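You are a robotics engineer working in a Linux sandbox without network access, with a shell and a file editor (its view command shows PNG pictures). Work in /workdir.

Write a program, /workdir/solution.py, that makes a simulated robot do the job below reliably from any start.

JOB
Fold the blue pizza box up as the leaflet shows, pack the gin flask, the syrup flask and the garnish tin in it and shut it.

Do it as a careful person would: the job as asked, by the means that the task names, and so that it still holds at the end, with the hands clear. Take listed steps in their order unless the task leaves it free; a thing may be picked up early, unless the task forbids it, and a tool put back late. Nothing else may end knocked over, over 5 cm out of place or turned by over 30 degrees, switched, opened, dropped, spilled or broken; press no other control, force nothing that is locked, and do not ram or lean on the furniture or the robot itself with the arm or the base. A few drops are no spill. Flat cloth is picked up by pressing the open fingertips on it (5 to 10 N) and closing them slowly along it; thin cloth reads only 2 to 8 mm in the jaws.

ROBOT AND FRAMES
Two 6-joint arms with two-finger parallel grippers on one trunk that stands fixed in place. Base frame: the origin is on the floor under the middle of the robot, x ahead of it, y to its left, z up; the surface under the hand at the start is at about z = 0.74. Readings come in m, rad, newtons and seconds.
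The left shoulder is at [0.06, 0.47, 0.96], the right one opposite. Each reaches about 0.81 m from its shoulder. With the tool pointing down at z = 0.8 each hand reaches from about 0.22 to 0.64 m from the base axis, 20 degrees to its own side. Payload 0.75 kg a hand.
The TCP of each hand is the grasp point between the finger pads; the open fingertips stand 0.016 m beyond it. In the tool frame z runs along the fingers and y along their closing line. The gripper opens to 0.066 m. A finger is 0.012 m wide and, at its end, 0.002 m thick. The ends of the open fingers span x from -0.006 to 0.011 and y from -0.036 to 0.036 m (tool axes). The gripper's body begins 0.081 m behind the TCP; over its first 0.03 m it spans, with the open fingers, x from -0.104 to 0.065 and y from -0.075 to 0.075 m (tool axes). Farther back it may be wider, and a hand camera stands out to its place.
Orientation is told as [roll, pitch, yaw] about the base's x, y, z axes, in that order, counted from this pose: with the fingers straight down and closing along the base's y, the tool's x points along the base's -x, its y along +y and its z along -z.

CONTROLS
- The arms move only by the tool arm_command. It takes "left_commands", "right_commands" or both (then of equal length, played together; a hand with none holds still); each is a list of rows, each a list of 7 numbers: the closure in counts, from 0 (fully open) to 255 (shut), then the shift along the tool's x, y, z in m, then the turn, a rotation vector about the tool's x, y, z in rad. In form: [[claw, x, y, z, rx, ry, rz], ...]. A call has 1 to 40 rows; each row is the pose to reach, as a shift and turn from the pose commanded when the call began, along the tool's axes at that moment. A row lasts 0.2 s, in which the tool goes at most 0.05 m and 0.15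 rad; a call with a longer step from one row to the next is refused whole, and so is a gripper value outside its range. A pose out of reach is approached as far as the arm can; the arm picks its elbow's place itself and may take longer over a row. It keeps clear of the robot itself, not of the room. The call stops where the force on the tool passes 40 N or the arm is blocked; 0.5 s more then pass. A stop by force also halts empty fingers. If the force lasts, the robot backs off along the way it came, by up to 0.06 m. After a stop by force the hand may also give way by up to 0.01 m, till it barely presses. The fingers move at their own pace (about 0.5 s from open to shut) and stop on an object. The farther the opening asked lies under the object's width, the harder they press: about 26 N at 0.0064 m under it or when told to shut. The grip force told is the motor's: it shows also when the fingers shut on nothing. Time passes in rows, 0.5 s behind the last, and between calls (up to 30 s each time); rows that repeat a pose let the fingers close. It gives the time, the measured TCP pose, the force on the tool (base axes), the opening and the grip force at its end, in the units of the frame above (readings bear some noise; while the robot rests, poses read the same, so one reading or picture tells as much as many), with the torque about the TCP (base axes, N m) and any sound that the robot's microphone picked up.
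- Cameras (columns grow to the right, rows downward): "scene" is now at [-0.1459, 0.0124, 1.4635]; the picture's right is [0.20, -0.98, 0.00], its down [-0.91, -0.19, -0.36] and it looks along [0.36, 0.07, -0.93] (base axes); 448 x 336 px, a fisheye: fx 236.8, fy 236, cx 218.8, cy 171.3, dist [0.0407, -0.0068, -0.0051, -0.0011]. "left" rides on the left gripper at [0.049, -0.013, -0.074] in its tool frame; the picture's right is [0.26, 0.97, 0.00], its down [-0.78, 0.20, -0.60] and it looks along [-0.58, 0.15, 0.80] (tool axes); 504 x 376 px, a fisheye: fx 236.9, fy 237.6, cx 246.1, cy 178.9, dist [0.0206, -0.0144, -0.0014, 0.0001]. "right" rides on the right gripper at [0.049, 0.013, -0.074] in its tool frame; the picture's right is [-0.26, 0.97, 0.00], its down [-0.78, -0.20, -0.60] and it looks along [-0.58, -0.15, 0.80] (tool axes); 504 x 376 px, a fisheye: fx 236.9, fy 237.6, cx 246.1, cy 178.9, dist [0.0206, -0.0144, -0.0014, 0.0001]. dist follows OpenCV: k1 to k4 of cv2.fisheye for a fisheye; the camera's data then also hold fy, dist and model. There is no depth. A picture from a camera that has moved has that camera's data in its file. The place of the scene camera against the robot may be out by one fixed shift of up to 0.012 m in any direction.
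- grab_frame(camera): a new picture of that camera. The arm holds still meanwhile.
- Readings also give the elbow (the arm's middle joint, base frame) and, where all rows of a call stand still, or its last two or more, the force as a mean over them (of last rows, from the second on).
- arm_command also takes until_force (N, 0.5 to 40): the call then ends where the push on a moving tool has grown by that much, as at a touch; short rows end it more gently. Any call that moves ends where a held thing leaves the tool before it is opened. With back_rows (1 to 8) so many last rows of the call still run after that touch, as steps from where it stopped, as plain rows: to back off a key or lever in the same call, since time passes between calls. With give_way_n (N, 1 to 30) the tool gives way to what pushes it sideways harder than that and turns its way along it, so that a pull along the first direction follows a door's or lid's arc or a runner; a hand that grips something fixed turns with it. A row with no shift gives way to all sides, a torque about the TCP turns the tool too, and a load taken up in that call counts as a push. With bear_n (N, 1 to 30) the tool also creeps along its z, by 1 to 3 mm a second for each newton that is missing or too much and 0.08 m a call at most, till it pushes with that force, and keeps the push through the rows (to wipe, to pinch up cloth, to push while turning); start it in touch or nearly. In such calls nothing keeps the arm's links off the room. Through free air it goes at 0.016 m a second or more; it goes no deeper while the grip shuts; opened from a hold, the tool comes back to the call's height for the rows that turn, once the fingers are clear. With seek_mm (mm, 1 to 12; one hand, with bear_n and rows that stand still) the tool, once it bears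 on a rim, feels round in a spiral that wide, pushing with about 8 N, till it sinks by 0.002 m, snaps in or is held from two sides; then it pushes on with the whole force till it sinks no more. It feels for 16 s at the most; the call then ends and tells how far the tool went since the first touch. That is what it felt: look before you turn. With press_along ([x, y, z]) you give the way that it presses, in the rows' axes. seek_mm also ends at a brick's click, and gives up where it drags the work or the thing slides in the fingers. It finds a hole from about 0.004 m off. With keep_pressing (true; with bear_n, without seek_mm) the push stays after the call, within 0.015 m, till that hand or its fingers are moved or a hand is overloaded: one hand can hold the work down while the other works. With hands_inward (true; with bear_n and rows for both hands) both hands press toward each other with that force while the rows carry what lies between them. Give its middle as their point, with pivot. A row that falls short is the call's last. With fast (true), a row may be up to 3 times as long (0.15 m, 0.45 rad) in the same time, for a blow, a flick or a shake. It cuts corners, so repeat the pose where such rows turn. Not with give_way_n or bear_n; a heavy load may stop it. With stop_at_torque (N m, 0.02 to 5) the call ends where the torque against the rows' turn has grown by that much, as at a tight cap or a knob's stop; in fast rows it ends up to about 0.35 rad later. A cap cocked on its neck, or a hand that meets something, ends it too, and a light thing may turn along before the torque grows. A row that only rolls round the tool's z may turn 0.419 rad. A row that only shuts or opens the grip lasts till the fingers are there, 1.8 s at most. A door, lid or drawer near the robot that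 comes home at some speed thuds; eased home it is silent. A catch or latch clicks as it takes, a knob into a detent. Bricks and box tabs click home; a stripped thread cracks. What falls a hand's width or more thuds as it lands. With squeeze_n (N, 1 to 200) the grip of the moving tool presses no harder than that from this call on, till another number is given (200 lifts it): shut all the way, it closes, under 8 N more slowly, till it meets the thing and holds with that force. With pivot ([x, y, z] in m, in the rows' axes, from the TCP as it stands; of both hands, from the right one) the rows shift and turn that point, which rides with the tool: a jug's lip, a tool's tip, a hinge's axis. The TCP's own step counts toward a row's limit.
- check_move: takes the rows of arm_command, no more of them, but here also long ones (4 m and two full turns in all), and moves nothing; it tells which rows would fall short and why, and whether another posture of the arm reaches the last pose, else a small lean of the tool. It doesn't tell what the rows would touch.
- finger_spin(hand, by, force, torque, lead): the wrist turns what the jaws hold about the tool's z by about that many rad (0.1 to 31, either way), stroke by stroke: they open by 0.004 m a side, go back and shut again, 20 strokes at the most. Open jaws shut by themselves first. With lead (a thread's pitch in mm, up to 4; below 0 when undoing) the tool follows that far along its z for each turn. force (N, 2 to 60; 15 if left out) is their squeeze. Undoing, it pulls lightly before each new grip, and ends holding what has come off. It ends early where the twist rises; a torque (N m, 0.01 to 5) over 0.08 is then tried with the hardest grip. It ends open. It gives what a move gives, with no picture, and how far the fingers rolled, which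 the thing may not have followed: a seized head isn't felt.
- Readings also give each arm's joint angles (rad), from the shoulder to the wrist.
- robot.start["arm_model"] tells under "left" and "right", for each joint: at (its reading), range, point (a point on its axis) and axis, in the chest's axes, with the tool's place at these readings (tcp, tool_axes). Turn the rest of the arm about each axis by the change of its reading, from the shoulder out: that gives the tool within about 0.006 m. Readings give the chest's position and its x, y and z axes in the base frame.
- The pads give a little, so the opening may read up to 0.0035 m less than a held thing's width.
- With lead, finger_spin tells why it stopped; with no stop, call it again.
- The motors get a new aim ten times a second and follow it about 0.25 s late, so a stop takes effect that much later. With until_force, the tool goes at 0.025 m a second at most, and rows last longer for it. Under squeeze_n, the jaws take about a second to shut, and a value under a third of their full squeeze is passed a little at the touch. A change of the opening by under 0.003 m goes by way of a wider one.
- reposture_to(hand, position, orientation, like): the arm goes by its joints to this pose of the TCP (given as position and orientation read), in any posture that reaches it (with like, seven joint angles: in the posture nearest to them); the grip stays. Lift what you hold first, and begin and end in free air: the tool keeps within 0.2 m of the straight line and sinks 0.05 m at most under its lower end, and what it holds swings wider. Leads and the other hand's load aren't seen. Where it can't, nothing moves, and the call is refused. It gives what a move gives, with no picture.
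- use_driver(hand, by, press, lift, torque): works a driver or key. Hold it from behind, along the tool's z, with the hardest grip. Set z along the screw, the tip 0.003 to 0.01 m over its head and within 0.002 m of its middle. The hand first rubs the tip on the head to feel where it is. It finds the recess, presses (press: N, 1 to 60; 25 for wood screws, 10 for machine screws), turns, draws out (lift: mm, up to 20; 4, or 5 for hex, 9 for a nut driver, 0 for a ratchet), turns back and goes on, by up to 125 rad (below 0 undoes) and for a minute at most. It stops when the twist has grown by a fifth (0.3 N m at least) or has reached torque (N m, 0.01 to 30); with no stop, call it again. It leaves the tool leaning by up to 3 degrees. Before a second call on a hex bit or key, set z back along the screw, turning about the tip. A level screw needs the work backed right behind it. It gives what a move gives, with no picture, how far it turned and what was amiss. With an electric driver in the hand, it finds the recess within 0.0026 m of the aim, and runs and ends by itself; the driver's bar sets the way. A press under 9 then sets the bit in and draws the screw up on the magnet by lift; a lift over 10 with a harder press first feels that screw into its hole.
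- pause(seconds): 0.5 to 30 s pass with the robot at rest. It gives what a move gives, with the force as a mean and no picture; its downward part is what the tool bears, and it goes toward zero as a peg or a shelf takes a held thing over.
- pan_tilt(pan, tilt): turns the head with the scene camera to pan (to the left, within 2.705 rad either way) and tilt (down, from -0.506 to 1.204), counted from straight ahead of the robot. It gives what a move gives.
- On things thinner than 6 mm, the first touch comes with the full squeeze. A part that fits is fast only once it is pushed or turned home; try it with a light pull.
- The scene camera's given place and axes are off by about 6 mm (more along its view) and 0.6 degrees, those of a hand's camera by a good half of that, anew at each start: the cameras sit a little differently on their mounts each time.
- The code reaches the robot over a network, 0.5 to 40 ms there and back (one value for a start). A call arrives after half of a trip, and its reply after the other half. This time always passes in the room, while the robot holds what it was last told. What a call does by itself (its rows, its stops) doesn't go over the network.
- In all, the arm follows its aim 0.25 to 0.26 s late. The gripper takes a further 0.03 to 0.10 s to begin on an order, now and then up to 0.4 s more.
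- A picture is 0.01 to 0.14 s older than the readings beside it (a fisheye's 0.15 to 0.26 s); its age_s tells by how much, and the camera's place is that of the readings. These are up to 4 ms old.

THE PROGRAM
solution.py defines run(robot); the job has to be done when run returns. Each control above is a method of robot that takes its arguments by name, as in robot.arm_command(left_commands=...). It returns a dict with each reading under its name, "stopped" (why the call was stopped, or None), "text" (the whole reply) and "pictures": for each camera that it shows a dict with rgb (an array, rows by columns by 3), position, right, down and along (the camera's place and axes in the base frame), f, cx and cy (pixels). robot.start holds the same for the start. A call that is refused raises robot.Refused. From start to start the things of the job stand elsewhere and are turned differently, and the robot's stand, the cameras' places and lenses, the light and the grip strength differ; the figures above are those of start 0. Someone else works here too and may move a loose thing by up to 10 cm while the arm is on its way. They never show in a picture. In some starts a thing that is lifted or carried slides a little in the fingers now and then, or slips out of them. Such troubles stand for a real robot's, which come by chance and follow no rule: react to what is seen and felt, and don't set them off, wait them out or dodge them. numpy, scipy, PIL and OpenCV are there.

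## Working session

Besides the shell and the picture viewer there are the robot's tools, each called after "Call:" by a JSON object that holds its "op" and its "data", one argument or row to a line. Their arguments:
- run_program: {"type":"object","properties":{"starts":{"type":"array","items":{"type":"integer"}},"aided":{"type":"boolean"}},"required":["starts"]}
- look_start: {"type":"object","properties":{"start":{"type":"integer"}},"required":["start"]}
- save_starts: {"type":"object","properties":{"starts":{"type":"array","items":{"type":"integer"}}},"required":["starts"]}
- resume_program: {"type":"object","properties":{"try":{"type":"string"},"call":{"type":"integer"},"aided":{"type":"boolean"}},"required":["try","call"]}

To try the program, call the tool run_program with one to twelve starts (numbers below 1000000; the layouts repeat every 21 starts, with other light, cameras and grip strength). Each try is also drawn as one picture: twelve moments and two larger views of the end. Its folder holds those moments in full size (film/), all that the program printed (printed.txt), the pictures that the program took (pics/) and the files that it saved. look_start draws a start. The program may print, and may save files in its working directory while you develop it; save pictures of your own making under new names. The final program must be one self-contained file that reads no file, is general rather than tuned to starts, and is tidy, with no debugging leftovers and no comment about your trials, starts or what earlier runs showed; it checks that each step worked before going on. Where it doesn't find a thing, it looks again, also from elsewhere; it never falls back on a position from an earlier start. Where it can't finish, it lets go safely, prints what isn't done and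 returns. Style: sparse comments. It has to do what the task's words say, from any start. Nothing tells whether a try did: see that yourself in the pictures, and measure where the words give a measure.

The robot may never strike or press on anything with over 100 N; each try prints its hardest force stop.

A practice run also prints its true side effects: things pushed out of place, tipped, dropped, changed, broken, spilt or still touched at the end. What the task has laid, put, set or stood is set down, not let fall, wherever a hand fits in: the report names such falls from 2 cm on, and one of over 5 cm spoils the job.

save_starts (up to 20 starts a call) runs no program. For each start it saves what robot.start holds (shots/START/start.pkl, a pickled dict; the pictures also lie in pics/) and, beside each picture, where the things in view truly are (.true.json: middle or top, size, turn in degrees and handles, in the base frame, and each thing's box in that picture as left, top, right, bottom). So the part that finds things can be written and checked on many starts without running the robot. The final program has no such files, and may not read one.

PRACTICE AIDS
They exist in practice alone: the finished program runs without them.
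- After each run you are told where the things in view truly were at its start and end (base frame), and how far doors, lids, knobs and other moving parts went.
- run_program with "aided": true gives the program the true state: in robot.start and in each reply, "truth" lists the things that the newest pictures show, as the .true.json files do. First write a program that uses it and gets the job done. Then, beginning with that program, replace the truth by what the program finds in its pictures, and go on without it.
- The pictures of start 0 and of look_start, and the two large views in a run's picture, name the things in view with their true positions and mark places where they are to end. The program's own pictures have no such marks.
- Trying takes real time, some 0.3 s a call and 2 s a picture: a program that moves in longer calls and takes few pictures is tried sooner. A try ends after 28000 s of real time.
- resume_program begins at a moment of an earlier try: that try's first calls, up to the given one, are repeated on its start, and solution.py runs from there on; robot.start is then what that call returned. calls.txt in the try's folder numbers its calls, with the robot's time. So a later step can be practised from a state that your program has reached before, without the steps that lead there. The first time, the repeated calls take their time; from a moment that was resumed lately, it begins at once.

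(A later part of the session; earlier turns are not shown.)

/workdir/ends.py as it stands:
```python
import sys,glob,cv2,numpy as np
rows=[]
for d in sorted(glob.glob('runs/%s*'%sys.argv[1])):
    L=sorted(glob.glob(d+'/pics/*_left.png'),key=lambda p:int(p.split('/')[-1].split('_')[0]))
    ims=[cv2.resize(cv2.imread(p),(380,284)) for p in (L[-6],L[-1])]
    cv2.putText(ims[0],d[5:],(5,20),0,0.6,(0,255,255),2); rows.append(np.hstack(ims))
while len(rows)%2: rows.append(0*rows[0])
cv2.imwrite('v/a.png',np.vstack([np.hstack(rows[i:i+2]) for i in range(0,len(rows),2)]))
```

```bash
cd /workdir && python3 ends.py 097 && ls v | head && cat lid.py
```

```text
a.png
b.png
left.png
o1.txt
ortho.png
s.py
scene.png


def hold(g, place=LID_PLACE):
    """The left hand takes the tray by its front wall, if it has not, and keeps it at the place."""
    a = g.left
    if g.held is None:
        H = lambda z: hand([0, 93, z], aim(90, 0, 10))
        a.finger(0)
        a.go(g.B @ H(75), 0.045)
        B = g.look(a)
        a.move(B @ H(75), B @ H(24), step=0.012)
        a.pinch(0.005, 0.014)
        g.held = a.want
    g.B, g.held = station(place), station(place) @ np.linalg.inv(g.B) @ g.held
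    a.move(g.held, step=0.008, turn=0.04)
    a.move(a.want, push=(0, 0, -4))
    a.rest()


def release(g):
    if g.held is not None:
        g.left.jaws(0.03)
        g.left.rise(0.06)
        g.held = None


def swung(yaw):
    """The lid's working place, turned about the middle of the front wall."""
    x, y, _ = LID_PLACE
    return x + 0.093 * sin(yaw), y + 0.093 * (1 - cos(yaw)), yaw


def fold_back(g):
    """The left hand tips the tray to lift the lid's end; the right forks the lid there and swings it up."""
    a, holder = g.right, g.left
    g.park(a)
    hold(g)
    B, flat = g.B, holder.want
    a.finger(0)
    a.go(B @ hand([0, -135, 75], aim(0)), OPEN)
    A = g.look(a, needed=False)
    # An ear that stands out would meet the rising wall edge on.
    a.move(*[A @ hand([0, y, z], aim(0)) for y, z in ((-130, 22), (-81, 22), (-88, 70))], step=0.008)
    tipped = lambda t: B @ twist([0, 0, 0, -D(t), 0, 0], [0, 0.098, 0]) @ np.linalg.inv(B) @ flat
    fork = lambda t: axes([0, sin(t), cos(t)], [0, cos(t), -sin(t)])
    arc = lambda t, r=208: A @ hand([0, -96.5 - r * cos(t), r * sin(t)], fork(t - 14), -33)
    a.finger(-33)
    a.go(pose([0, -0.125, 0.018]) @ arc(25), OPEN)
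    more = max(0, 18 - 0.6 * g.angles['back'])
    holder.move(tipped(more / 2), tipped(more), turn=0.05)
    a.move(arc(25), step=0.015)
    holder.move(tipped(more / 2), tipped(-4), turn=0.05)
    holder.move(holder.want, push=(0, 0, -4))
    holder.rest()
    g.expect({'back': 35}, {'back': 15}, {'back': 0}, doubt=6)
    g.doubt['lid'] = 3
    a.move(*map(arc, (32, 40, 50, 60, 70, 80, 90, 97)), step=0.015)
    g.pause(8)
    a.move(*map(arc, (85, 70, 55, 38)), arc(38, 310), step=0.025)
    g.look(a, needed=False)
    g.watch()


def fold_wing(g, s):
    """Turns the wing in a loose fork, so that the lid is left free."""
    a, part = g.right, ('wing', s)
    hold(g, swung(-3 if s > 0 else 10))
    z = np.array([-s * sin(12), cos(12), 0])
    R = axes([0, 0, 1], z)
    wing = lambda t: B @ panel_frames({**g.angles, part: t})[part]
    P = lambda t, slack=0, out=0: wing(t) @ hand([112 * s, -313, 1.5] + (20 - out) * z, R @ Rz(-s * D(slack)))
    B, t0 = g.B, g.angles[part]
    a.finger(0)
    a.go(up(0.035) @ P(t0, 0, 60), 0.05)
    a.settle(up(0.035) @ P(t0, 0, 45))
    B, t0 = g.look(a), g.angles[part]
    a.move(P(t0, 0, 45), P(t0), step=0.012)
    a.jaws(0.009, 3)
    g.expect({part: 56}, {part: 28}, {part: t0})
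    a.move(*[P(t, 21) for t in np.linspace(t0, 105, 9)], turn=0.08)
    g.pause(5)
    a.move(P(90, 21), P(75, 21), P(60, 5), turn=0.12)
    a.jaws(0.03)
    a.move(P(60, 0, 60), step=0.015)
    a.move(up(0.02) @ P(60, 0, 75), opening=OPEN)
    g.look(a)


def fold_flap(g):
    a = g.right
    hold(g)
    P = lambda t, out=0: B @ panel_frames({**g.angles, 'flap': t})['flap'] @ hand([0, -352 - out, 1.5], axes([0, 0, 1], [0, 1, 0]))
    B, t0 = g.B, g.angles['flap']
    a.finger(0)
    a.go(up(0.035) @ P(t0, 55), OPEN)
    a.settle(up(0.035) @ P(t0, 40))
    B, t0 = g.look(a), g.angles['flap']
    a.move(P(t0, 40), P(t0), step=0.012)
    a.pinch()
    g.expect({'flap': 72}, {'flap': 35}, {'flap': t0})
    a.move(*map(P, np.linspace(t0, 124, 11)[1:]), turn=0.08)
    g.pause(10)
    a.move(P(110), P(95), P(75), turn=0.12)
    a.jaws(0.03)
    a.move(P(75, 45), step=0.015)
    g.watch()


def flatten_flap(g):
    """Squeezes the flap toward the lid, so that it springs back to no less than a right angle."""
    a = g.right
    hold(g)
    lid = lambda: B @ panel_frames(g.angles)['lid']
    tilted = lambda tilt: axes([0, -sin(tilt), cos(tilt)], [0, cos(tilt), sin(tilt)])
    P = lambda s, z, width, tilt=0: lid() @ hand([0, -330.8 + s, z], tilted(tilt), -width / 2)
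    B = g.B
    a.finger(-33)
    a.go(P(-50, -15, 66, 20), OPEN)
    a.settle(P(-30, -15, 66, 20))
    B = g.look(a, needed=False)
    a.finger(-22)
    a.move(P(-25, -12, 44, 20), opening=0.044, hold=2)
    a.settle(P(-10, -12, 44, 20), 0.003)
    g.expect({'flap': 94}, {'flap': 72})
    a.move(P(5, -12, 44, 20), P(18, -9, 40, 20), P(30, -2, 32, 15), P(42, 3, 26, 8),
           opening=[0.044, 0.04, 0.032, 0.026], step=0.004, push=lid()[:3, 1] * 4)
    a.finger(-9)
    a.move(P(48, 3, 22, 3), P(50, 3, 18), opening=[0.022, 0.017], step=0.003, hold=2)
    g.pause(10)
    a.finger(-33)
    a.move(P(50, -5, 66), opening=OPEN, step=0.008, hold=2)
    # Face on, the flap's angle does not show, so the hand looks from above.
    a.move(P(-30, -8, 66), P(-50, -8, 66), P(-63, 30, 66, -40), step=0.02)
    g.look(a, needed=False)


def lid_angles(t, bent=0):
    """How the back wall and the lid share a swing of t in all."""
    bend = max(bent, np.clip((t - 36) / 7, 0, 6))
    return {'back': min(90, t - bend), 'lid': max(bend, t - 90)}


def corner(t, x, s=1, off=0, bent=0):
    """One finger behind the lid, swung by t, and the other outside its wing at x."""
    F = panel_frames(lid_angles(t, bent))['lid']
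    e = np.interp(t, (36, 90, 120, 180), (5, 15, 32, 50)) if s > 0 else 92
    R = axes(Rx(-D(max(t, 42))) @ [-60.2, 0, -27 * s], [0, cos(e), -sin(e)])
    return hand(apply(F, np.array([s * (x - 60), -267.6 + 20 * (s < 0), -off - 1]) / 1000) * 1000, R, 33 * s)


def from_front(x, y, z, dip):
    return hand([x, y, z], axes([1, 0, 0], [0, -cos(dip), -sin(dip)]))


def swing(g):
    return g.angles['back'] + g.angles['lid']


WINGS_IN = {('wing', 1): 88, ('wing', -1): 88}
SPRUNG = {'back': 46, 'lid': 22}


def tuck_wings(g):
    """Swings the lid over against a finger that stops the tray, and squeezes both wings in between the walls."""
    a, b = g.right, g.left
    if not is_at(g, LID_PLACE, 0.012, 4):
        hold(g)
        release(g)
    b.finger(0)
    b.go(g.B @ from_front(25, 150, 80, 40), OPEN)
    b.settle(g.B @ from_front(25, 125, 50, 40))
    B = g.look(b)
    b.move(B @ from_front(25, 108, 36, 40), B @ from_front(25, 99, 36, 40), step=0.005)
    b.rest()
    A, t0, bent = g.B, swing(g), g.angles['lid']
    a.finger(33)
    a.go(pose([0, -0.1, 0.01]) @ A @ corner(t0, 116, 1, 15, bent), OPEN)
    a.move(A @ corner(t0, 116, 1, 15, bent), step=0.015)
    g.expect(lid_angles(124), lid_angles(136), SPRUNG, lid_angles(t0, bent), doubt=6)
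    a.move(*[A @ corner(t, 116, bent=bent) for t in np.linspace(t0 + 5, 128, 8)], step=0.015)
    g.pause(5)
    b.move(*[B @ from_front(25, y, z, 40) for y, z in ((115, 38), (145, 90), (145, 220))], step=0.02)
    b.finger(-33)
    T = up(0.08) @ g.B @ corner(124, 125, -1, 5)
    b.go(pose([0, 0.06, 0]) @ T)
    b.move(T)
    B, t0 = g.look(b), swing(g)
    shift, turn = apart(g.B, A)
    if t0 < 112 or shift > 0.02 or turn > D(7):
        raise Failed('the lid did not come over squarely')
    A = A @ pose((corner(128, 116) - corner(t0, 116))[:3, 3] * [0, 1, 1])
    b.settle(up(0.02) @ B @ corner(t0, 125, -1))
    b.move(B @ corner(t0, 125, -1), step=0.008)

    def both(way, x, inward, on, step):
        F = lambda s: B[:3, :3] @ [-s * inward, on * cos(way[0]), -on * sin(way[0])]
        together({a: ([A @ corner(t, x) for t in way], F(1)), b: ([B @ corner(t, x, -1) for t in way], F(-1))}, step)

    g.expect({**lid_angles(143), **WINGS_IN}, *[{**lid, **dict.fromkeys(WINGS_IN, 56)} for lid in (lid_angles(140), SPRUNG)], doubt=6)
    both([t0], 104, 1, 0.5, 0.004)
    both([t0], 76, 10, 0.5, 0.004)
    both(np.linspace(t0, 143, 5)[1:], 76, 10, 2, 0.005)
    both([143], 104, 0, 0, 0.008)
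    b.rise(0.11)
    b.move(pose([0, 0.17, 0]) @ b.want)
    b.go(g.B @ hand([0, 170, 130], aim(0, 0, 20)))
    g.look(b)
    if not tucked(g):
        raise Failed('a wing stayed outside')


def tucked(g):
    return swing(g) > 134 and min(map(g.angles.get, WINGS_IN)) > 76


def shut(g):
    """Lowers the lid while the left fingertips steer its flap behind the front wall, and presses it home."""
    a, b = g.right, g.left
    a.finger(33)
    A = a.want @ np.linalg.inv(corner(143, 104))
    if a.parked():
        a.go(g.B @ corner(swing(g), 110, off=45), OPEN)
        A = g.look(a)
        a.move(A @ corner(swing(g), 110, off=10), step=0.01)
    t0 = np.clip(swing(g), 158, 168)

    def steer(t, out=0):
        _, y, z = apply(panel_frames({**lid_angles(t), 'flap': 102})['flap'], [0, -0.359, 0]) * 1000
        return B @ from_front(0, y + out, max(z, 66), 25)

    B = g.B
    b.finger(0)
    a.move(*[A @ corner(t, 104) for t in np.linspace(swing(g), t0, 3)], step=0.008, push=(0, 0, -2))
    g.expect(lid_angles(t0), doubt=4)
    b.go(steer(t0, 70), OPEN)
    b.settle(steer(t0, 40))
    B = g.look(b, needed=False)
    b.move(steer(t0, 15), steer(t0), step=0.005)
    g.expect(lid_angles(179), lid_angles(166), doubt=4)
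    way = np.linspace(t0, 171, 5)[1:]
    together({a: ([A @ corner(t, 104) for t in way], (0, 0, -4)), b: (list(map(steer, way)), (0, 0, 0))}, 0.004)
    b.move(steer(171, 25), up(0.04) @ steer(171, 70), step=0.01)
    a.move(A @ corner(176, 104), A @ corner(180, 108), push=(0, 0, -14), step=0.005)
    g.pause(10)
    a.rise(0.08)
    g.look(b)
    g.park()
```

View /workdir/v/a.png

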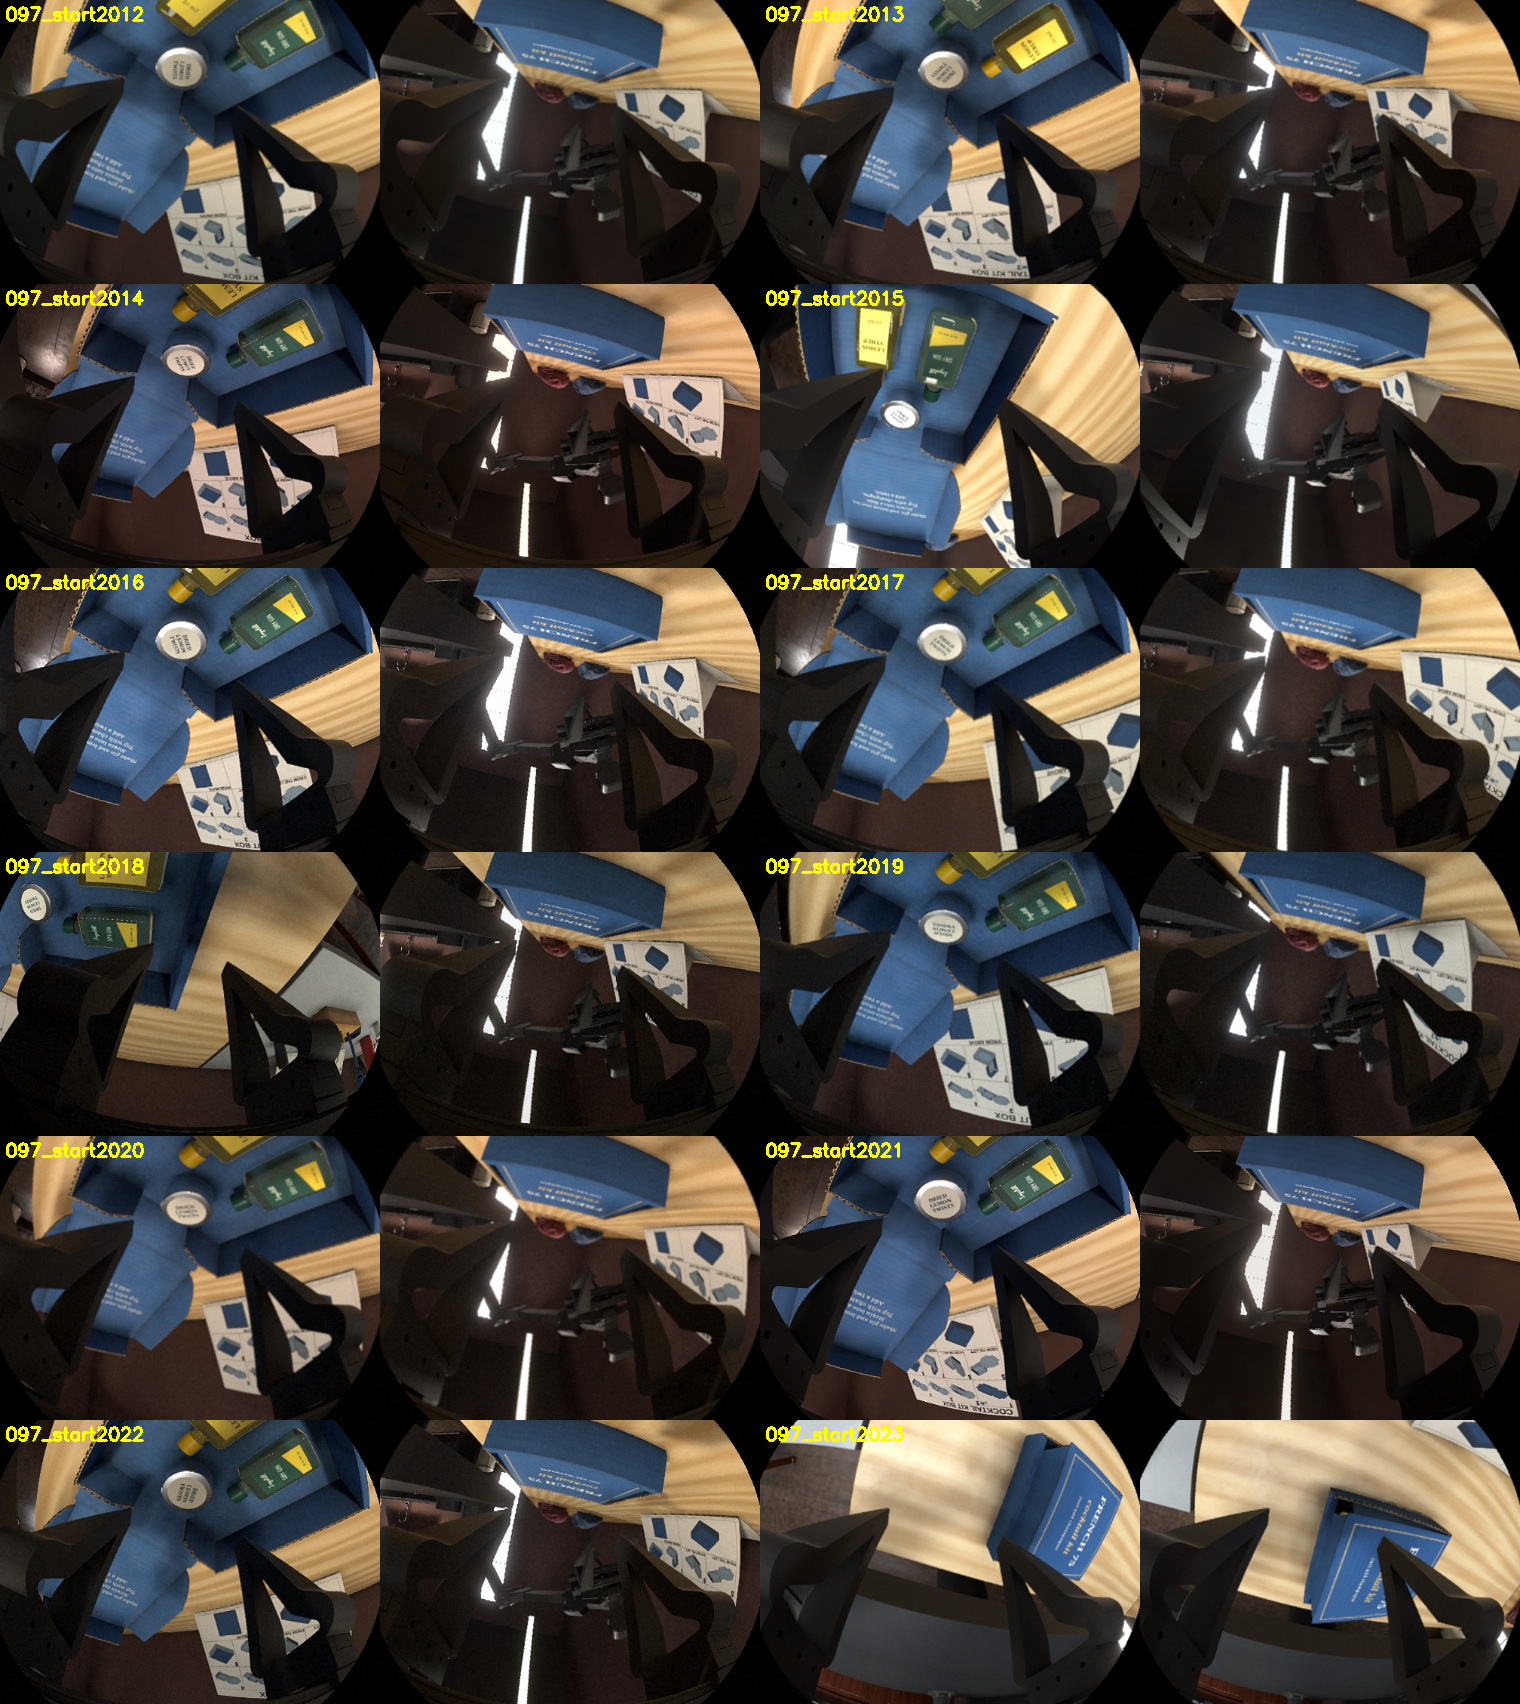

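```bash
cd /workdir && python3 ps.py runs/097_start2023 3 1 | tail -30; cat ps.py; cat runs/097_start2023/printed.txt; tail -60 runs/097_start2023/calls.txt | cut -c1-200
```

```text
000_scene 000_left 000_right 004_left 005_right 008_scene 012_right 015_scene 016_scene 017_scene 021_left 035_left 040_right 050_left 066_scene 070_right 079_left 094_scene 097_right 108_scene 113_left 124_right 147_right 163_right 165_scene 166_scene 169_right 176_left 195_right 199_left 209_right 217_right 228_right 233_right 241_left 251_right 262_right 265_right 276_right 280_right 291_right 294_right 305_right 309_scene 310_scene 313_right 319_left 337_right 340_right 350_left 358_left 384_left 387_left 395_right 408_right 409_scene 417_right 428_right 439_right 450_right 460_right 469_scene 478_right 487_right 494_left 503_left 512_left 515_left 525_left 534_left 537_left 547_left 554_left 557_left 570_left 581_left 594_left 602_left 611_left 619_scene 620_scene 623_scene 626_scene 630_left 633_left 637_right 644_left 659_scene 660_scene 663_scene 666_scene 670_left 673_left 677_right 683_scene 684_scene 687_scene 690_scene 694_left 697_left 701_right 707_scene 708_scene 711_scene 714_scene 718_left 721_left 725_right 731_scene 732_scene 735_scene 738_scene 742_left 745_left 749_right 755_scene 756_scene 759_scene 762_scene 766_left 769_left 773_right 779_scene 780_scene 783_scene 786_scene 790_left 793_left 797_right
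# usage: ps.py RUNDIR cols scale n... : sheet of the program's own pictures
import sys,glob,cv2,numpy as np
d=sys.argv[1]; cols=int(sys.argv[2]); K=float(sys.argv[3])
L=sorted(glob.glob(d+'/pics/*.png'),key=lambda p:int(p.split('/')[-1].split('_')[0]))
if len(sys.argv)==4: print(' '.join(p.split('/')[-1][:-4] for p in L)); sys.exit()
ims=[]
for n in sys.argv[4:]:
    p=[p for p in L if int(p.split('/')[-1].split('_')[0])==int(n)][0]
    im=cv2.resize(cv2.imread(p),(int(504*K),int(376*K)),interpolation=cv2.INTER_CUBIC); cv2.putText(im,p.split('/')[-1][:-4],(5,18),0,0.55,(0,255,255),2); ims.append(im)
while len(ims)%cols: ims.append(0*ims[0])
cv2.imwrite('v/a.png',np.vstack([np.hstack(ims[i:i+cols]) for i in range(0,len(ims),cols)]))
Could not shut the lid this time: the box is not where it was.
Could not shut the lid this time: stopped in row 4 (right hand): the force on the tool passed its limit at 40 N (the readings are from after the stop); the commanded pose is now the measured one.
Could not shut the lid this time: the right hand cannot reach [0.454 0.016 0.831].
Could not shut the lid this time: the right hand cannot reach [0.454 0.017 0.831].
Could not shut the lid this time: the right hand cannot reach [0.454 0.015 0.831].
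Could not shut the lid this time: the right hand cannot reach [0.454 0.015 0.831].
Could not shut the lid this time: the right hand cannot reach [0.454 0.015 0.831].
Could not shut the lid this time: the right hand cannot reach [0.454 0.014 0.831].
Not done: shut the lid (the right hand cannot reach [0.454 0.014 0.831]).
687 1308.8 s pause
688 1308.8 s grab_frame
689 1311.2 s arm_command
690 1312.2 s pause
691 1312.3 s grab_frame
692 1318.5 s arm_command
693 1324.4 s arm_command
694 1325.4 s pause
695 1325.4 s grab_frame
696 1326.4 s arm_command
697 1328.0 s arm_command
698 1333.7 s arm_command
699 1335.0 s pan_tilt
700 1336.0 s pause
701 1336.1 s grab_frame
702 1336.3 s grab_frame
703 1338.0 s pan_tilt
704 1339.1 s pause
705 1339.1 s grab_frame
706 1341.2 s pan_tilt
707 1342.2 s pause
708 1342.2 s grab_frame
709 1351.2 s arm_command
710 1352.6 s arm_command
711 1353.6 s pause
712 1353.6 s grab_frame
713 1356.0 s arm_command
714 1357.1 s pause
715 1357.1 s grab_frame
716 1363.3 s arm_command
717 1369.1 s arm_command
718 1370.1 s pause
719 1370.1 s grab_frame
720 1371.1 s arm_command
721 1372.7 s arm_command
722 1378.2 s arm_command
723 1379.4 s pan_tilt
724 1380.5 s pause
725 1380.5 s grab_frame
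726 1380.7 s grab_frame
727 1382.5 s pan_tilt
728 1383.5 s pause
729 1383.5 s grab_frame
730 1385.6 s pan_tilt
731 1386.7 s pause
732 1386.7 s grab_frame
733 1395.7 s arm_command
734 1397.1 s arm_command
735 1398.2 s pause
736 1398.2 s grab_frame
737 1400.6 s arm_command
738 1401.6 s pause
739 1401.6 s grab_frame
740 1407.9 s arm_command
741 1413.6 s arm_command
742 1414.7 s pause
743 1414.7 s grab_frame
744 1415.7 s arm_command
745 1417.2 s arm_command
746 1422.6 s arm_command
```

```bash
cd /workdir && cat core.py main.py
```

```text
FAR, NEAR = ('side', 1), ('side', -1)
VIEWS = [(-0.2, 0.95), (0.3, 1.05), (-0.6, 0.85)]
HAND_ERROR = (0.005, 0.005, 0.004, 0.03, 0.03, 0.03)


def heading(T):
    return math.degrees(math.atan2(T[1, 0], T[0, 0]))


class Job:
    """The robot, and what is known of the room, the box and the items."""

    def __init__(self, robot):
        self.robot, self.last = robot, robot.start
        self.left, self.right = Arm(self, 'left'), Arm(self, 'right')
        self.B = self.table = self.held = self.view = None
        self.angles, self.doubt, self.options = dict.fromkeys(PANELS, 0.0), {}, [{}]
        self.items, self.laid, self.setback, self.shift, self.clicks = {}, {}, 0.0, np.zeros(3), 0
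        self.room = np.full(GRID.shape[:2], 0.22, np.float32)

    def hear(self, reply):
        self.clicks += sum(line.count('click') for line in reply['text'].split('\n') if line.startswith('heard'))
        return reply

    def send(self, **rows):
        self.last = self.hear(self.robot.arm_command(**rows))
        return self.last

    def pause(self, seconds):
        self.last = self.hear(self.robot.pause(seconds=seconds))

    def frame(self, name):
        return self.hear(self.robot.grab_frame(camera=name))['pictures'][name]

    def scene(self, view=VIEWS[0]):
        if view != self.view:
            self.hear(self.robot.pan_tilt(pan=view[0], tilt=view[1]))
            self.view = view
            self.pause(0.5)
        cam = Cam(self.frame('scene'))
        cam.p, cam.view = cam.p + self.shift, clear_view(cam, 'scene')
        return cam

    def park(self, *arms):
        for a in arms or (self.left, self.right):
            if not a.parked():
                a.go(PARK[a.h], OPEN)

    def heights(self, without=None):
        H = self.room.copy()
        for option in self.options if self.B is not None else []:
            H = np.maximum(H, box_heights(self.B, {**self.angles, **option}))
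        for name, T in self.items.items():
            if name != without and name not in self.laid:
                H = np.maximum(H, np.float32(0.027 * paint([footprint(ITEMS[name], T)])))
        return H

    def expect(self, *options, doubt=8):
        """Notes the angles that the coming move may leave, the likeliest first."""
        self.options = list(options)
        self.angles.update(options[0])
        self.doubt.update(dict.fromkeys(options[0], doubt))

    def know(self, angles):
        self.angles.update(angles)
        self.options, self.doubt = [{}], {k: v for k, v in self.doubt.items() if k not in angles}

    def match(self, cam, places, slack, error, about, share, **kw):
        fits = []
        for B, option in itertools.product(places, self.options):
            with contextlib.suppress(Failed):
                fits.append(Sight(cam, B, {**self.angles, **option}, self.doubt, (slack, slack, 4 * slack), error, about, **kw))
        best = max(fits, key=lambda s: s.score, default=None)
        if best is None or best.found < max(20, share * best.shown) or best.odd > 40:
            return None
        self.B = best.place
        if all(min(best.spread[k] for k in option) < 5 for option in self.options if option):
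            self.options = [{}]
        for k in set(self.doubt) - set(self.options[0]):
            self.angles[k], self.doubt[k] = best.angles[k], max(3, best.spread[k])
        return best

    def look(self, a, needed=True, loaded=False):
        """The box's pose as this hand sees it from where it is, which takes out the arm's own error."""
        cam = a.camera(loaded)
        for slack in (0.005, 0.015):
            best = self.match(cam, [self.B], slack, HAND_ERROR, a.read()[:3, 3], 0.65)
            if best:
                return best.B
        if needed:
            raise Failed('the box is not where it was')
        return self.B

    def watch(self, radius=0.0, view=VIEWS[0]):
        """Fits the box to the head camera's picture, searching within the radius; tells whether it was there."""
        cam, places = self.scene(view), [self.B]
        for option in self.options if radius else []:
            places += find_box(cam, self.B, {**self.angles, **option}, [range(-48, 49, 6)], radius)
        return self.match(cam, places, 0.006, (0,) * 6, self.B[:3, 3], 0.45, gap=3, reaches=(12, 6)) is not None

    def survey(self):
        """With both arms out of the way, finds the box and the items anew."""
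        self.park()
        if not any(self.watch(0.16, view) for view in VIEWS):
            raise Failed('the box is not to be seen')
        self.items = {}
        for view in VIEWS:
            self.items = {**find_items(self.scene(view), self.table, least=0.49), **self.items}
            if len(self.items) == len(ITEMS):
                return
        for x, y in ((0.33, 0.17), (0.45, 0.1)):
            self.left.go(pose([x, y, 0.93], aim(-90, 0, -10)), OPEN)
            self.items = {**find_items(self.left.camera(), self.table), **self.items}
        self.park()

    def let_go(self):
        """Opens both hands and draws them back the way their fingers point."""
        self.held = None
        for a in self.right, self.left:
            with contextlib.suppress(Failed):
                if not a.parked():
                    if a.opening() < 0.025:
                        a.jaws(0.03)
                    a.move(a.want, up(0.004 * (a.want[2, 2] < -0.5)) @ a.want)
                    a.move(a.want @ up(-0.05 - 0.05 * (a.want[2, 2] > -0.5)), step=0.012)
        self.park()


def map_table(g, cam):
    """Notes the free table, and the heights of the robot's deck and of the leaning leaflet."""
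    top, leaflet = table_top(cam, box_shapes(g.B, {}))
    depth = CELL * leaflet.cumsum(0)
    g.room = np.float32(np.where(GRID[..., 0] < 0.19, 0.11, np.minimum(0.28, 2.7 * depth)))
    g.table = top & (depth == 0)


def find_things(g):
    """Finds the blank from the head, sets the head camera right by a hand's look at it, and maps the table."""
    g.park()
    for a in g.left, g.right:
        a.mount = fit_mount(a.h, [g.robot.start['pictures'][a.h], g.frame(a.h)])
    for view in VIEWS:
        cam = g.scene(view)
        places = find_box(cam, planar(0.42, -0.1, 0), {}, (range(-90, 90, 6), range(90, 270, 6)), 0.35)
        fits = [Sight(cam, B, {}, {}, (0.008, 0.008, 0.05), (0, 0, 0.008, 0, 0, 0), B[:3, 3], gap=3, reaches=(12, 6)) for B in places]
        g.B = max(fits, key=lambda s: s.score).place
        if max(s.found for s in fits) > 40:
            break
    a, middle = g.right, apply(g.B, [0, -0.06, 0])
    a.go(pose([np.clip(middle[0], 0.32, 0.42), middle[1], TABLE + 0.15], aim(0)), OPEN)
    near_by = g.match(a.camera(), [s.place for s in fits], 0.018, HAND_ERROR, a.read()[:3, 3], 0.65)
    if not near_by:
        raise Failed('the blank is not to be seen')
    g.shift += g.B[:3, 3] - min(fits, key=lambda s: apart(s.place, g.B)[1]).B[:3, 3]
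    g.park()
    map_table(g, g.scene())
    g.survey()


def past(part, least):
    return lambda g: g.angles[part] >= least


def roomy(step):
    """The step, after a look that nothing has come into the box's way."""
    def both(g):
        g.survey()
        make_room(g)
        step(g)
    return both


# Each step: its name, the test that it is done, and the work.
STEPS = [
    ('find the blank', lambda g: g.table is not None, find_things),
    ('lay the blank ready', ready, lambda g: (make_room(g), drag(g))),
    ('fold up the far side', past(FAR, 87), lambda g: (make_room(g), fold_side(g, 1))),
    ('crease the near side', past(NEAR, 10), roomy(lambda g: crack(g, NEAR, NEAR_PLACE, NEAR_PLACE))),
    ('fold up the near side', past(NEAR, 87), lambda g: fold_side(g, -1)),
    ('turn the ears in', lambda g: min(map(g.angles.get, EARS)) > 75, fold_ears),
    ('crease the front wall', past('front', 9), roomy(lambda g: crack(g, 'front', EAR_PLACE, FRONT_PLACE))),
    ('roll the front wall over', rolled, roll_front),
    ('click the tabs home', locked, lambda g: seat_tabs(g) if rolled(g) else roll_front(g)),
    ('fold up the back wall', past('back', 25), fold_back),
    ('fold the far wing', past(('wing', 1), 44), lambda g: fold_wing(g, 1)),
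    ('fold the near wing', past(('wing', -1), 44), lambda g: fold_wing(g, -1)),
    ('fold the flap', past('flap', 55), fold_flap),
    ('set the flap', past('flap', 85), flatten_flap),
    *[('pack the ' + name, functools.partial(packed, name=name), functools.partial(pack, name=name)) for name in ITEMS],
    ('keep the items clear of the flap', lambda g: not astray(g), lambda g: pack(g, astray(g)[0])),
    ('tuck the wings in', tucked, tuck_wings),
    ('shut the lid', lambda g: swing(g) > 178.5, shut),
]


def attempt(g, what, done, step):
    """Tries the step till it is seen done, starting afresh from a new look after each mishap."""
    trouble = None
    for _ in range(8):
        try:
            if trouble:
                g.let_go()
                if g.table is not None:
                    g.options.reverse()
                    g.angles.update(g.options[0])
                    g.survey()
                trouble = None
            if not done(g):
                step(g)
            if done(g):
                return None
        except (Failed, g.robot.Refused, ValueError) as error:
            trouble = str(error)
            print('Could not %s this time: %s.' % (what, trouble))
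    return trouble or 'it does not stay as it should'


def run(robot):
    g = Job(robot)
    for k, step in enumerate(STEPS):
        trouble = attempt(g, *step)
        if trouble:
            with contextlib.suppress(Failed, robot.Refused, ValueError):
                g.let_go()
            print('Not done: %s (%s).' % (', '.join(what for what, _, _ in STEPS[k:]), trouble))
            return
    print('The box is folded, packed and shut.')
```

```bash
cd /workdir && cat arm.py
```

```text
TABLE = 0.74
OPEN = 0.066
# For each joint: the lag by friction and by weight in rad, and how it gives in rad per N m.
FRICTION = np.array([3, 20, 9, 5, 5, 5]) / 1000
SAG = np.array([0, 14, -2, 0, 12, 0]) / 1000
YIELD = np.array([5.5, 3.5, 2.3, 10, 8, 40]) / 1000
LOW = np.array([-3.0, -1.75, 0.25, -3.0, -1.8, -3.0])
HIGH = np.array([3.0, 1.18, 3.0, 3.0, 2.15, 3.0])
PARK = {'left': pose([0.26, 0.27, 1.1], R0), 'right': pose([0.25, -0.42, 1.08], R0)}


class Failed(Exception):
    pass


def blend(A, B, k):
    return pose(A[:3, 3] + (B[:3, 3] - A[:3, 3]) * k, A[:3, :3] @ expR(logR(A[:3, :3].T @ B[:3, :3]) * k))


def apart(A, B):
    return np.linalg.norm(A[:3, 3] - B[:3, 3]), np.linalg.norm(logR(A[:3, :3].T @ B[:3, :3]))


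def up(dz):
    return pose([0, 0, dz])


def claw(opening):
    return int(round(255 * (1 - np.clip(opening / OPEN, 0, 1))))


def hand(tip, R, y=0.0):
    """The TCP pose that puts a fingertip, y mm along the closing line, at tip (mm)."""
    return pose(np.array(tip) / 1000 - R @ [0.0035, y / 1000, 0.016], R)


def aim(heading, roll=0, pitch=0):
    """Fingers down, closing along the heading; roll leans the hand along that line, pitch across it."""
    return Rz(D(heading - 90)) @ R0 @ Rx(-D(roll)) @ Ry(-D(pitch))


def axes(y, z):
    y = np.array(y, float) / np.linalg.norm(y)
    z = z - y * (y @ z)
    z /= np.linalg.norm(z)
    return np.c_[np.cross(y, z), y, z]


def effort(h, T, spare=0.1):
    """How awkward the pose is for the arm; infinite where it cannot be held."""
    q = ik(h, T)
    if q is None or (q < LOW + spare).any() or (q > HIGH - spare).any() or q[4] < 0.25:
        return math.inf
    d = np.linalg.norm(T[:3, 3] - T[:3, 2] * L3 - shoulder(h))
    return (max(0, d - 0.55) / 0.02) ** 2 + (max(0, 0.33 - d) / 0.04) ** 2 + 0.1 * q[5] ** 2 if d < 0.595 else math.inf


def drawn_in(h, T):
    w = T[:3, 3] - T[:3, 2] * L3 - shoulder(h)
    k = min(1, math.sqrt(max(0.0, 0.597 ** 2 - w[2] ** 2)) / math.hypot(*w[:2]))
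    return pose(w * [k - 1, k - 1, 0]) @ T


class Arm:
    """One arm: keeps the commanded pose and leads the joints by their friction and sag."""

    def __init__(self, rig, h):
        self.rig, self.h = rig, h
        self.trim = np.zeros(6)
        self.sync()
        self.sent = fk(h, self.q - SAG / 2)
        self.grip = claw(self.opening())
        self.mount = mount_guess(h)
        self.finger(0)

    def sync(self):
        self.want = self.sent = self.read()
        told = joints(self.rig.last, self.h)
        solved = ik(self.h, self.want, told)
        self.q = told if solved is None else solved
        self.lead, self.force = np.zeros(6), np.zeros(3)

    def finger(self, y):
        """Names the fingertip that works next, by its place on the closing line in mm."""
        self.spot = np.array([0.0035, y / 1000, 0.016])

    def read(self):
        r = self.rig.last
        return pose(r[self.h + '_position'], rpy2R(r[self.h + '_orientation']))

    def tip(self, frame):
        return apply(np.linalg.inv(frame) @ self.read(), self.spot) * 1000

    def opening(self):
        return self.rig.last[self.h + '_opening']

    def squeeze(self):
        return self.rig.last[self.h + '_grasp_force']

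    def parked(self):
        return apart(self.want, PARK[self.h])[0] < 0.02

    def solve(self, T, near=None):
        q = ik(self.h, T, self.q if near is None else near)
        return q if q is not None and (q > LOW).all() and (q < HIGH).all() else None

    def strain(self, q, force):
        """How far the joints give when the fingertip pushes with this force."""
        R, J = fk(self.h, q, True)
        return YIELD * (J.T @ np.r_[force, np.cross(R @ self.spot, force)])

    def command(self):
        return fk(self.h, self.q + self.lead * FRICTION - SAG + self.trim + self.strain(self.q, self.force))

    def check(self, poses):
        start, q = self.want, self.q
        for T in poses:
            for k in np.linspace(0, 1, 9)[1:]:
                q = self.solve(blend(start, T, k), q)
                if q is None:
                    raise Failed('the %s hand cannot reach %s' % (self.h, np.round(T[:3, 3], 3)))
            start = T

    def plan(self, T, opening, push, step, turn):
        """Commanded poses and claw values along the straight way to T."""
        out, start, F0, F = [], self.want, self.force, np.array(push, float)
        d, a = apart(start, T)
        n = max(1, math.ceil(max(d / step, a / turn, np.linalg.norm(F - F0) / 4) - 1e-6))
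        self.grip = self.grip if opening is None else claw(opening)
        for k in range(1, n + 1):
            q = ik(self.h, blend(start, T, k / n), self.q)
            self.lead = np.clip(self.lead + (q - self.q) / 0.003 + self.strain(q, (F - F0) / n) / 0.006, -1, 1)
            self.q, self.force = q, F0 + (F - F0) * k / n
            out.append((self.command(), self.grip))
        self.want = T
        return out

    def spaced(self, plan):
        out, last = [], self.sent
        for C, grip in plan:
            d, a = apart(last, C)
            n = max(1, math.ceil(max(d / 0.048, a / 0.145)))
            out += [(blend(last, C, k / n), grip) for k in range(1, n + 1)]
            last = C
        return out

    def rows(self, plan):
        inv = np.linalg.inv(self.sent)
        self.sent = plan[-1][0]
        return [[grip, *map(float, (inv @ C)[:3, 3]), *map(float, logR((inv @ C)[:3, :3]))] for C, grip in plan]

    def move(self, *poses, opening=None, push=(0, 0, 0), step=0.03, turn=0.1, hold=0):
        self.check(poses)
        opening, push = (v if isinstance(v, list) else [v] * len(poses) for v in (opening, push))
        plan = [row for leg in zip(poses, opening, push) for row in self.plan(*leg, step, turn)]
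        play({self: plan + plan[-1:] * hold})

    def go(self, T, opening=None, clear=0.05):
        """Rises, crosses by the joints above all that stands in the way, and comes down to T."""
        H = cv2.dilate(self.rig.heights(), np.ones((9, 9)))
        q1 = ik(self.h, T)
        if q1 is None:
            raise Failed('the %s hand cannot reach %s' % (self.h, np.round(T[:3, 3], 3)))
        n = 1 + int(np.abs(q1 - self.q).max() / 0.14)
        way = [fk(self.h, q) for q in np.linspace(self.q, q1, 3 * n + 1)]
        least = [P[2, 3] + max(0.02 - clearance(H, P, OPEN), TABLE + clear - apply(P, [0, 0, 0.016])[2]) for P in way]
        way = [drawn_in(self.h, up(max(0, z - P[2, 3])) @ P) for P, z in zip(way, maximum_filter1d(least, 5))][::3]
        self.move(*way, T, opening=[None] + [opening] * (n + 1), step=0.04, turn=0.14)

    def rise(self, dz=0.03):
        self.move(up(dz) @ self.want, step=0.012)

    def jaws(self, opening, hold=2):
        self.grip = claw(opening)
        play({self: [(self.sent, self.grip)] * hold})

    def pinch(self, least=0.001, most=0.006):
        self.jaws(0, 4)
        if not least < self.opening() < most:
            raise Failed('the %s hand missed its hold' % self.h)

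    def rest(self):
        """Drops the lead: the joints' friction keeps the pose and the push."""
        self.lead = np.zeros(6)
        play({self: [(self.command(), self.grip)]})

    def settle(self, T, tol=0.0015):
        """Goes to T in free air and takes out what the readings show is left."""
        self.move(T, step=0.02)
        for _ in range(3):
            now = self.read()
            d, a = apart(now, T)
            if d < tol and a < 6 * tol:
                break
            q = ik(self.h, now, self.q)
            sent = ik(self.h, self.sent, q)
            self.trim = np.clip(sent - q + SAG - self.lead * FRICTION, -0.025, 0.025)
            self.want, self.q = now, q
            self.move(T)

    def camera(self, loaded=False):
        self.rig.pause(0.5)
        cam = Cam(self.rig.frame(self.h))
        C = self.read() @ self.mount
        cam.p, cam.R = C[:3, 3], C[:3, :3]
        cam.view = clear_view(cam, self.h, self.opening(), loaded)
        return cam


def play(plans):
    """Sends the arms' plans in step. Any stop resets the commanded poses of both arms."""
    rig, forced = next(iter(plans)).rig, 0
    while any(plans.values()):
        plans = {a: a.spaced(plan) for a, plan in plans.items()}
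        n = max(map(len, plans.values()))
        plans = {a: [plan[k * len(plan) // n] for k in range(n)] for a, plan in plans.items()}
        r = rig.send(**{a.h + '_commands': a.rows(plan[:40]) for a, plan in plans.items()})
        stop = r['stopped'] or ''
        row, forced = re.search(r'row (\d+)', stop), forced + ('force' in stop)
        if row and ('held thing' in stop or 'force' in stop and forced < 2):
            # Card that brushes the jaws counts as a lost load, and the joints' friction as force, so the move goes on.
            for a in rig.left, rig.right:
                plans[a] = plans[a][int(row[1]) - 1:] if a in plans else [(a.sent, a.grip)]
                (C, grip), a.sent = plans[a][0], a.read()
                n = 2 + int(apart(a.sent, C)[0] / 0.02)
                plans[a][:0] = [(blend(a.sent, C, k / n), grip) for k in range(1, n)]
        elif stop or 'out of reach' in r['text']:
            for a in rig.left, rig.right:
                a.sync()
            raise Failed(stop or 'an arm was held back')
        else:
            plans = {a: plan[40:] for a, plan in plans.items()}


def together(legs, step=0.01):
    """Moves both arms leg by leg in step; legs maps each arm to its poses and its push."""
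    plans = {a: [] for a in legs}
    for a, (poses, _) in legs.items():
        a.check(poses)
    for leg in zip(*(poses for poses, _ in legs.values())):
        parts = [a.plan(T, None, legs[a][1], step, 0.1) for a, T in zip(legs, leg)]
        n = max(map(len, parts))
        for plan, part in zip(plans.values(), parts):
            plan += [part[k * len(part) // n] for k in range(n)]
    play(plans)
```

```bash
cd /workdir && python3 ps.py runs/097_start2023 3 1 557 570 581 594 602 611 619 633 637 644 659 673; sed -n '575,665p' runs/097_start2023/calls.txt | cut -c1-100 | tr '\n' ';'
```

```text
575 1097.9 s arm_command;576 1098.9 s pause;577 1098.9 s grab_frame;578 1101.4 s arm_command;579 1102.4 s pause;580 1102.4 s grab_frame;581 1108.7 s arm_command;582 1114.0 s arm_command;583 1115.1 s pause;584 1115.1 s grab_frame;585 1116.3 s arm_command;586 1117.6 s arm_command;587 1124.5 s arm_command;588 1125.4 s arm_command;589 1126.1 s arm_command;590 1127.1 s pause;591 1127.2 s grab_frame;592 1129.5 s arm_command;593 1130.9 s arm_command;594 1133.4 s arm_command;595 1135.2 s arm_command;596 1136.9 s arm_command;597 1137.8 s arm_command;598 1139.4 s arm_command;599 1140.3 s arm_command;600 1142.7 s arm_command;601 1148.5 s arm_command;602 1153.8 s arm_command;603 1155.1 s pan_tilt;604 1156.2 s pause;605 1156.2 s grab_frame;606 1156.6 s grab_frame;607 1158.5 s pan_tilt;608 1159.5 s pause;609 1159.5 s grab_frame;610 1161.7 s pan_tilt;611 1162.7 s pause;612 1162.7 s grab_frame;613 1171.8 s arm_command;614 1173.2 s arm_command;615 1174.2 s pause;616 1174.2 s grab_frame;617 1176.7 s arm_command;618 1177.7 s pause;619 1177.7 s grab_frame;620 1184.0 s arm_command;621 1189.8 s arm_command;622 1190.8 s pause;623 1190.8 s grab_frame;624 1191.8 s arm_command;625 1193.3 s arm_command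;626 1199.1 s arm_command;627 1200.4 s pan_tilt;628 1201.4 s pause;629 1201.5 s grab_frame;630 1201.7 s grab_frame;631 1203.5 s pan_tilt;632 1204.5 s pause;633 1204.5 s grab_frame;634 1206.6 s pan_tilt;635 1207.6 s pause;636 1207.6 s grab_frame;637 1216.7 s arm_command;638 1218.0 s arm_command;639 1219.0 s pause;640 1219.0 s grab_frame;641 1221.4 s arm_command;642 1222.5 s pause;643 1222.5 s grab_frame;644 1228.7 s arm_command;645 1234.5 s arm_command;646 1235.5 s pause;647 1235.5 s grab_frame;648 1236.5 s arm_command;649 1238.3 s arm_command;650 1244.0 s arm_command;651 1245.3 s pan_tilt;652 1246.4 s pause;653 1246.4 s grab_frame;654 1246.6 s grab_frame;655 1248.4 s pan_tilt;656 1249.4 s pause;657 1249.4 s grab_frame;658 1251.5 s pan_tilt;659 1252.5 s pause;660 1252.5 s grab_frame;661 1261.6 s arm_command;662 1262.9 s arm_command;663 1263.9 s pause;664 1263.9 s grab_frame;665 1266.3 s arm_command;
```

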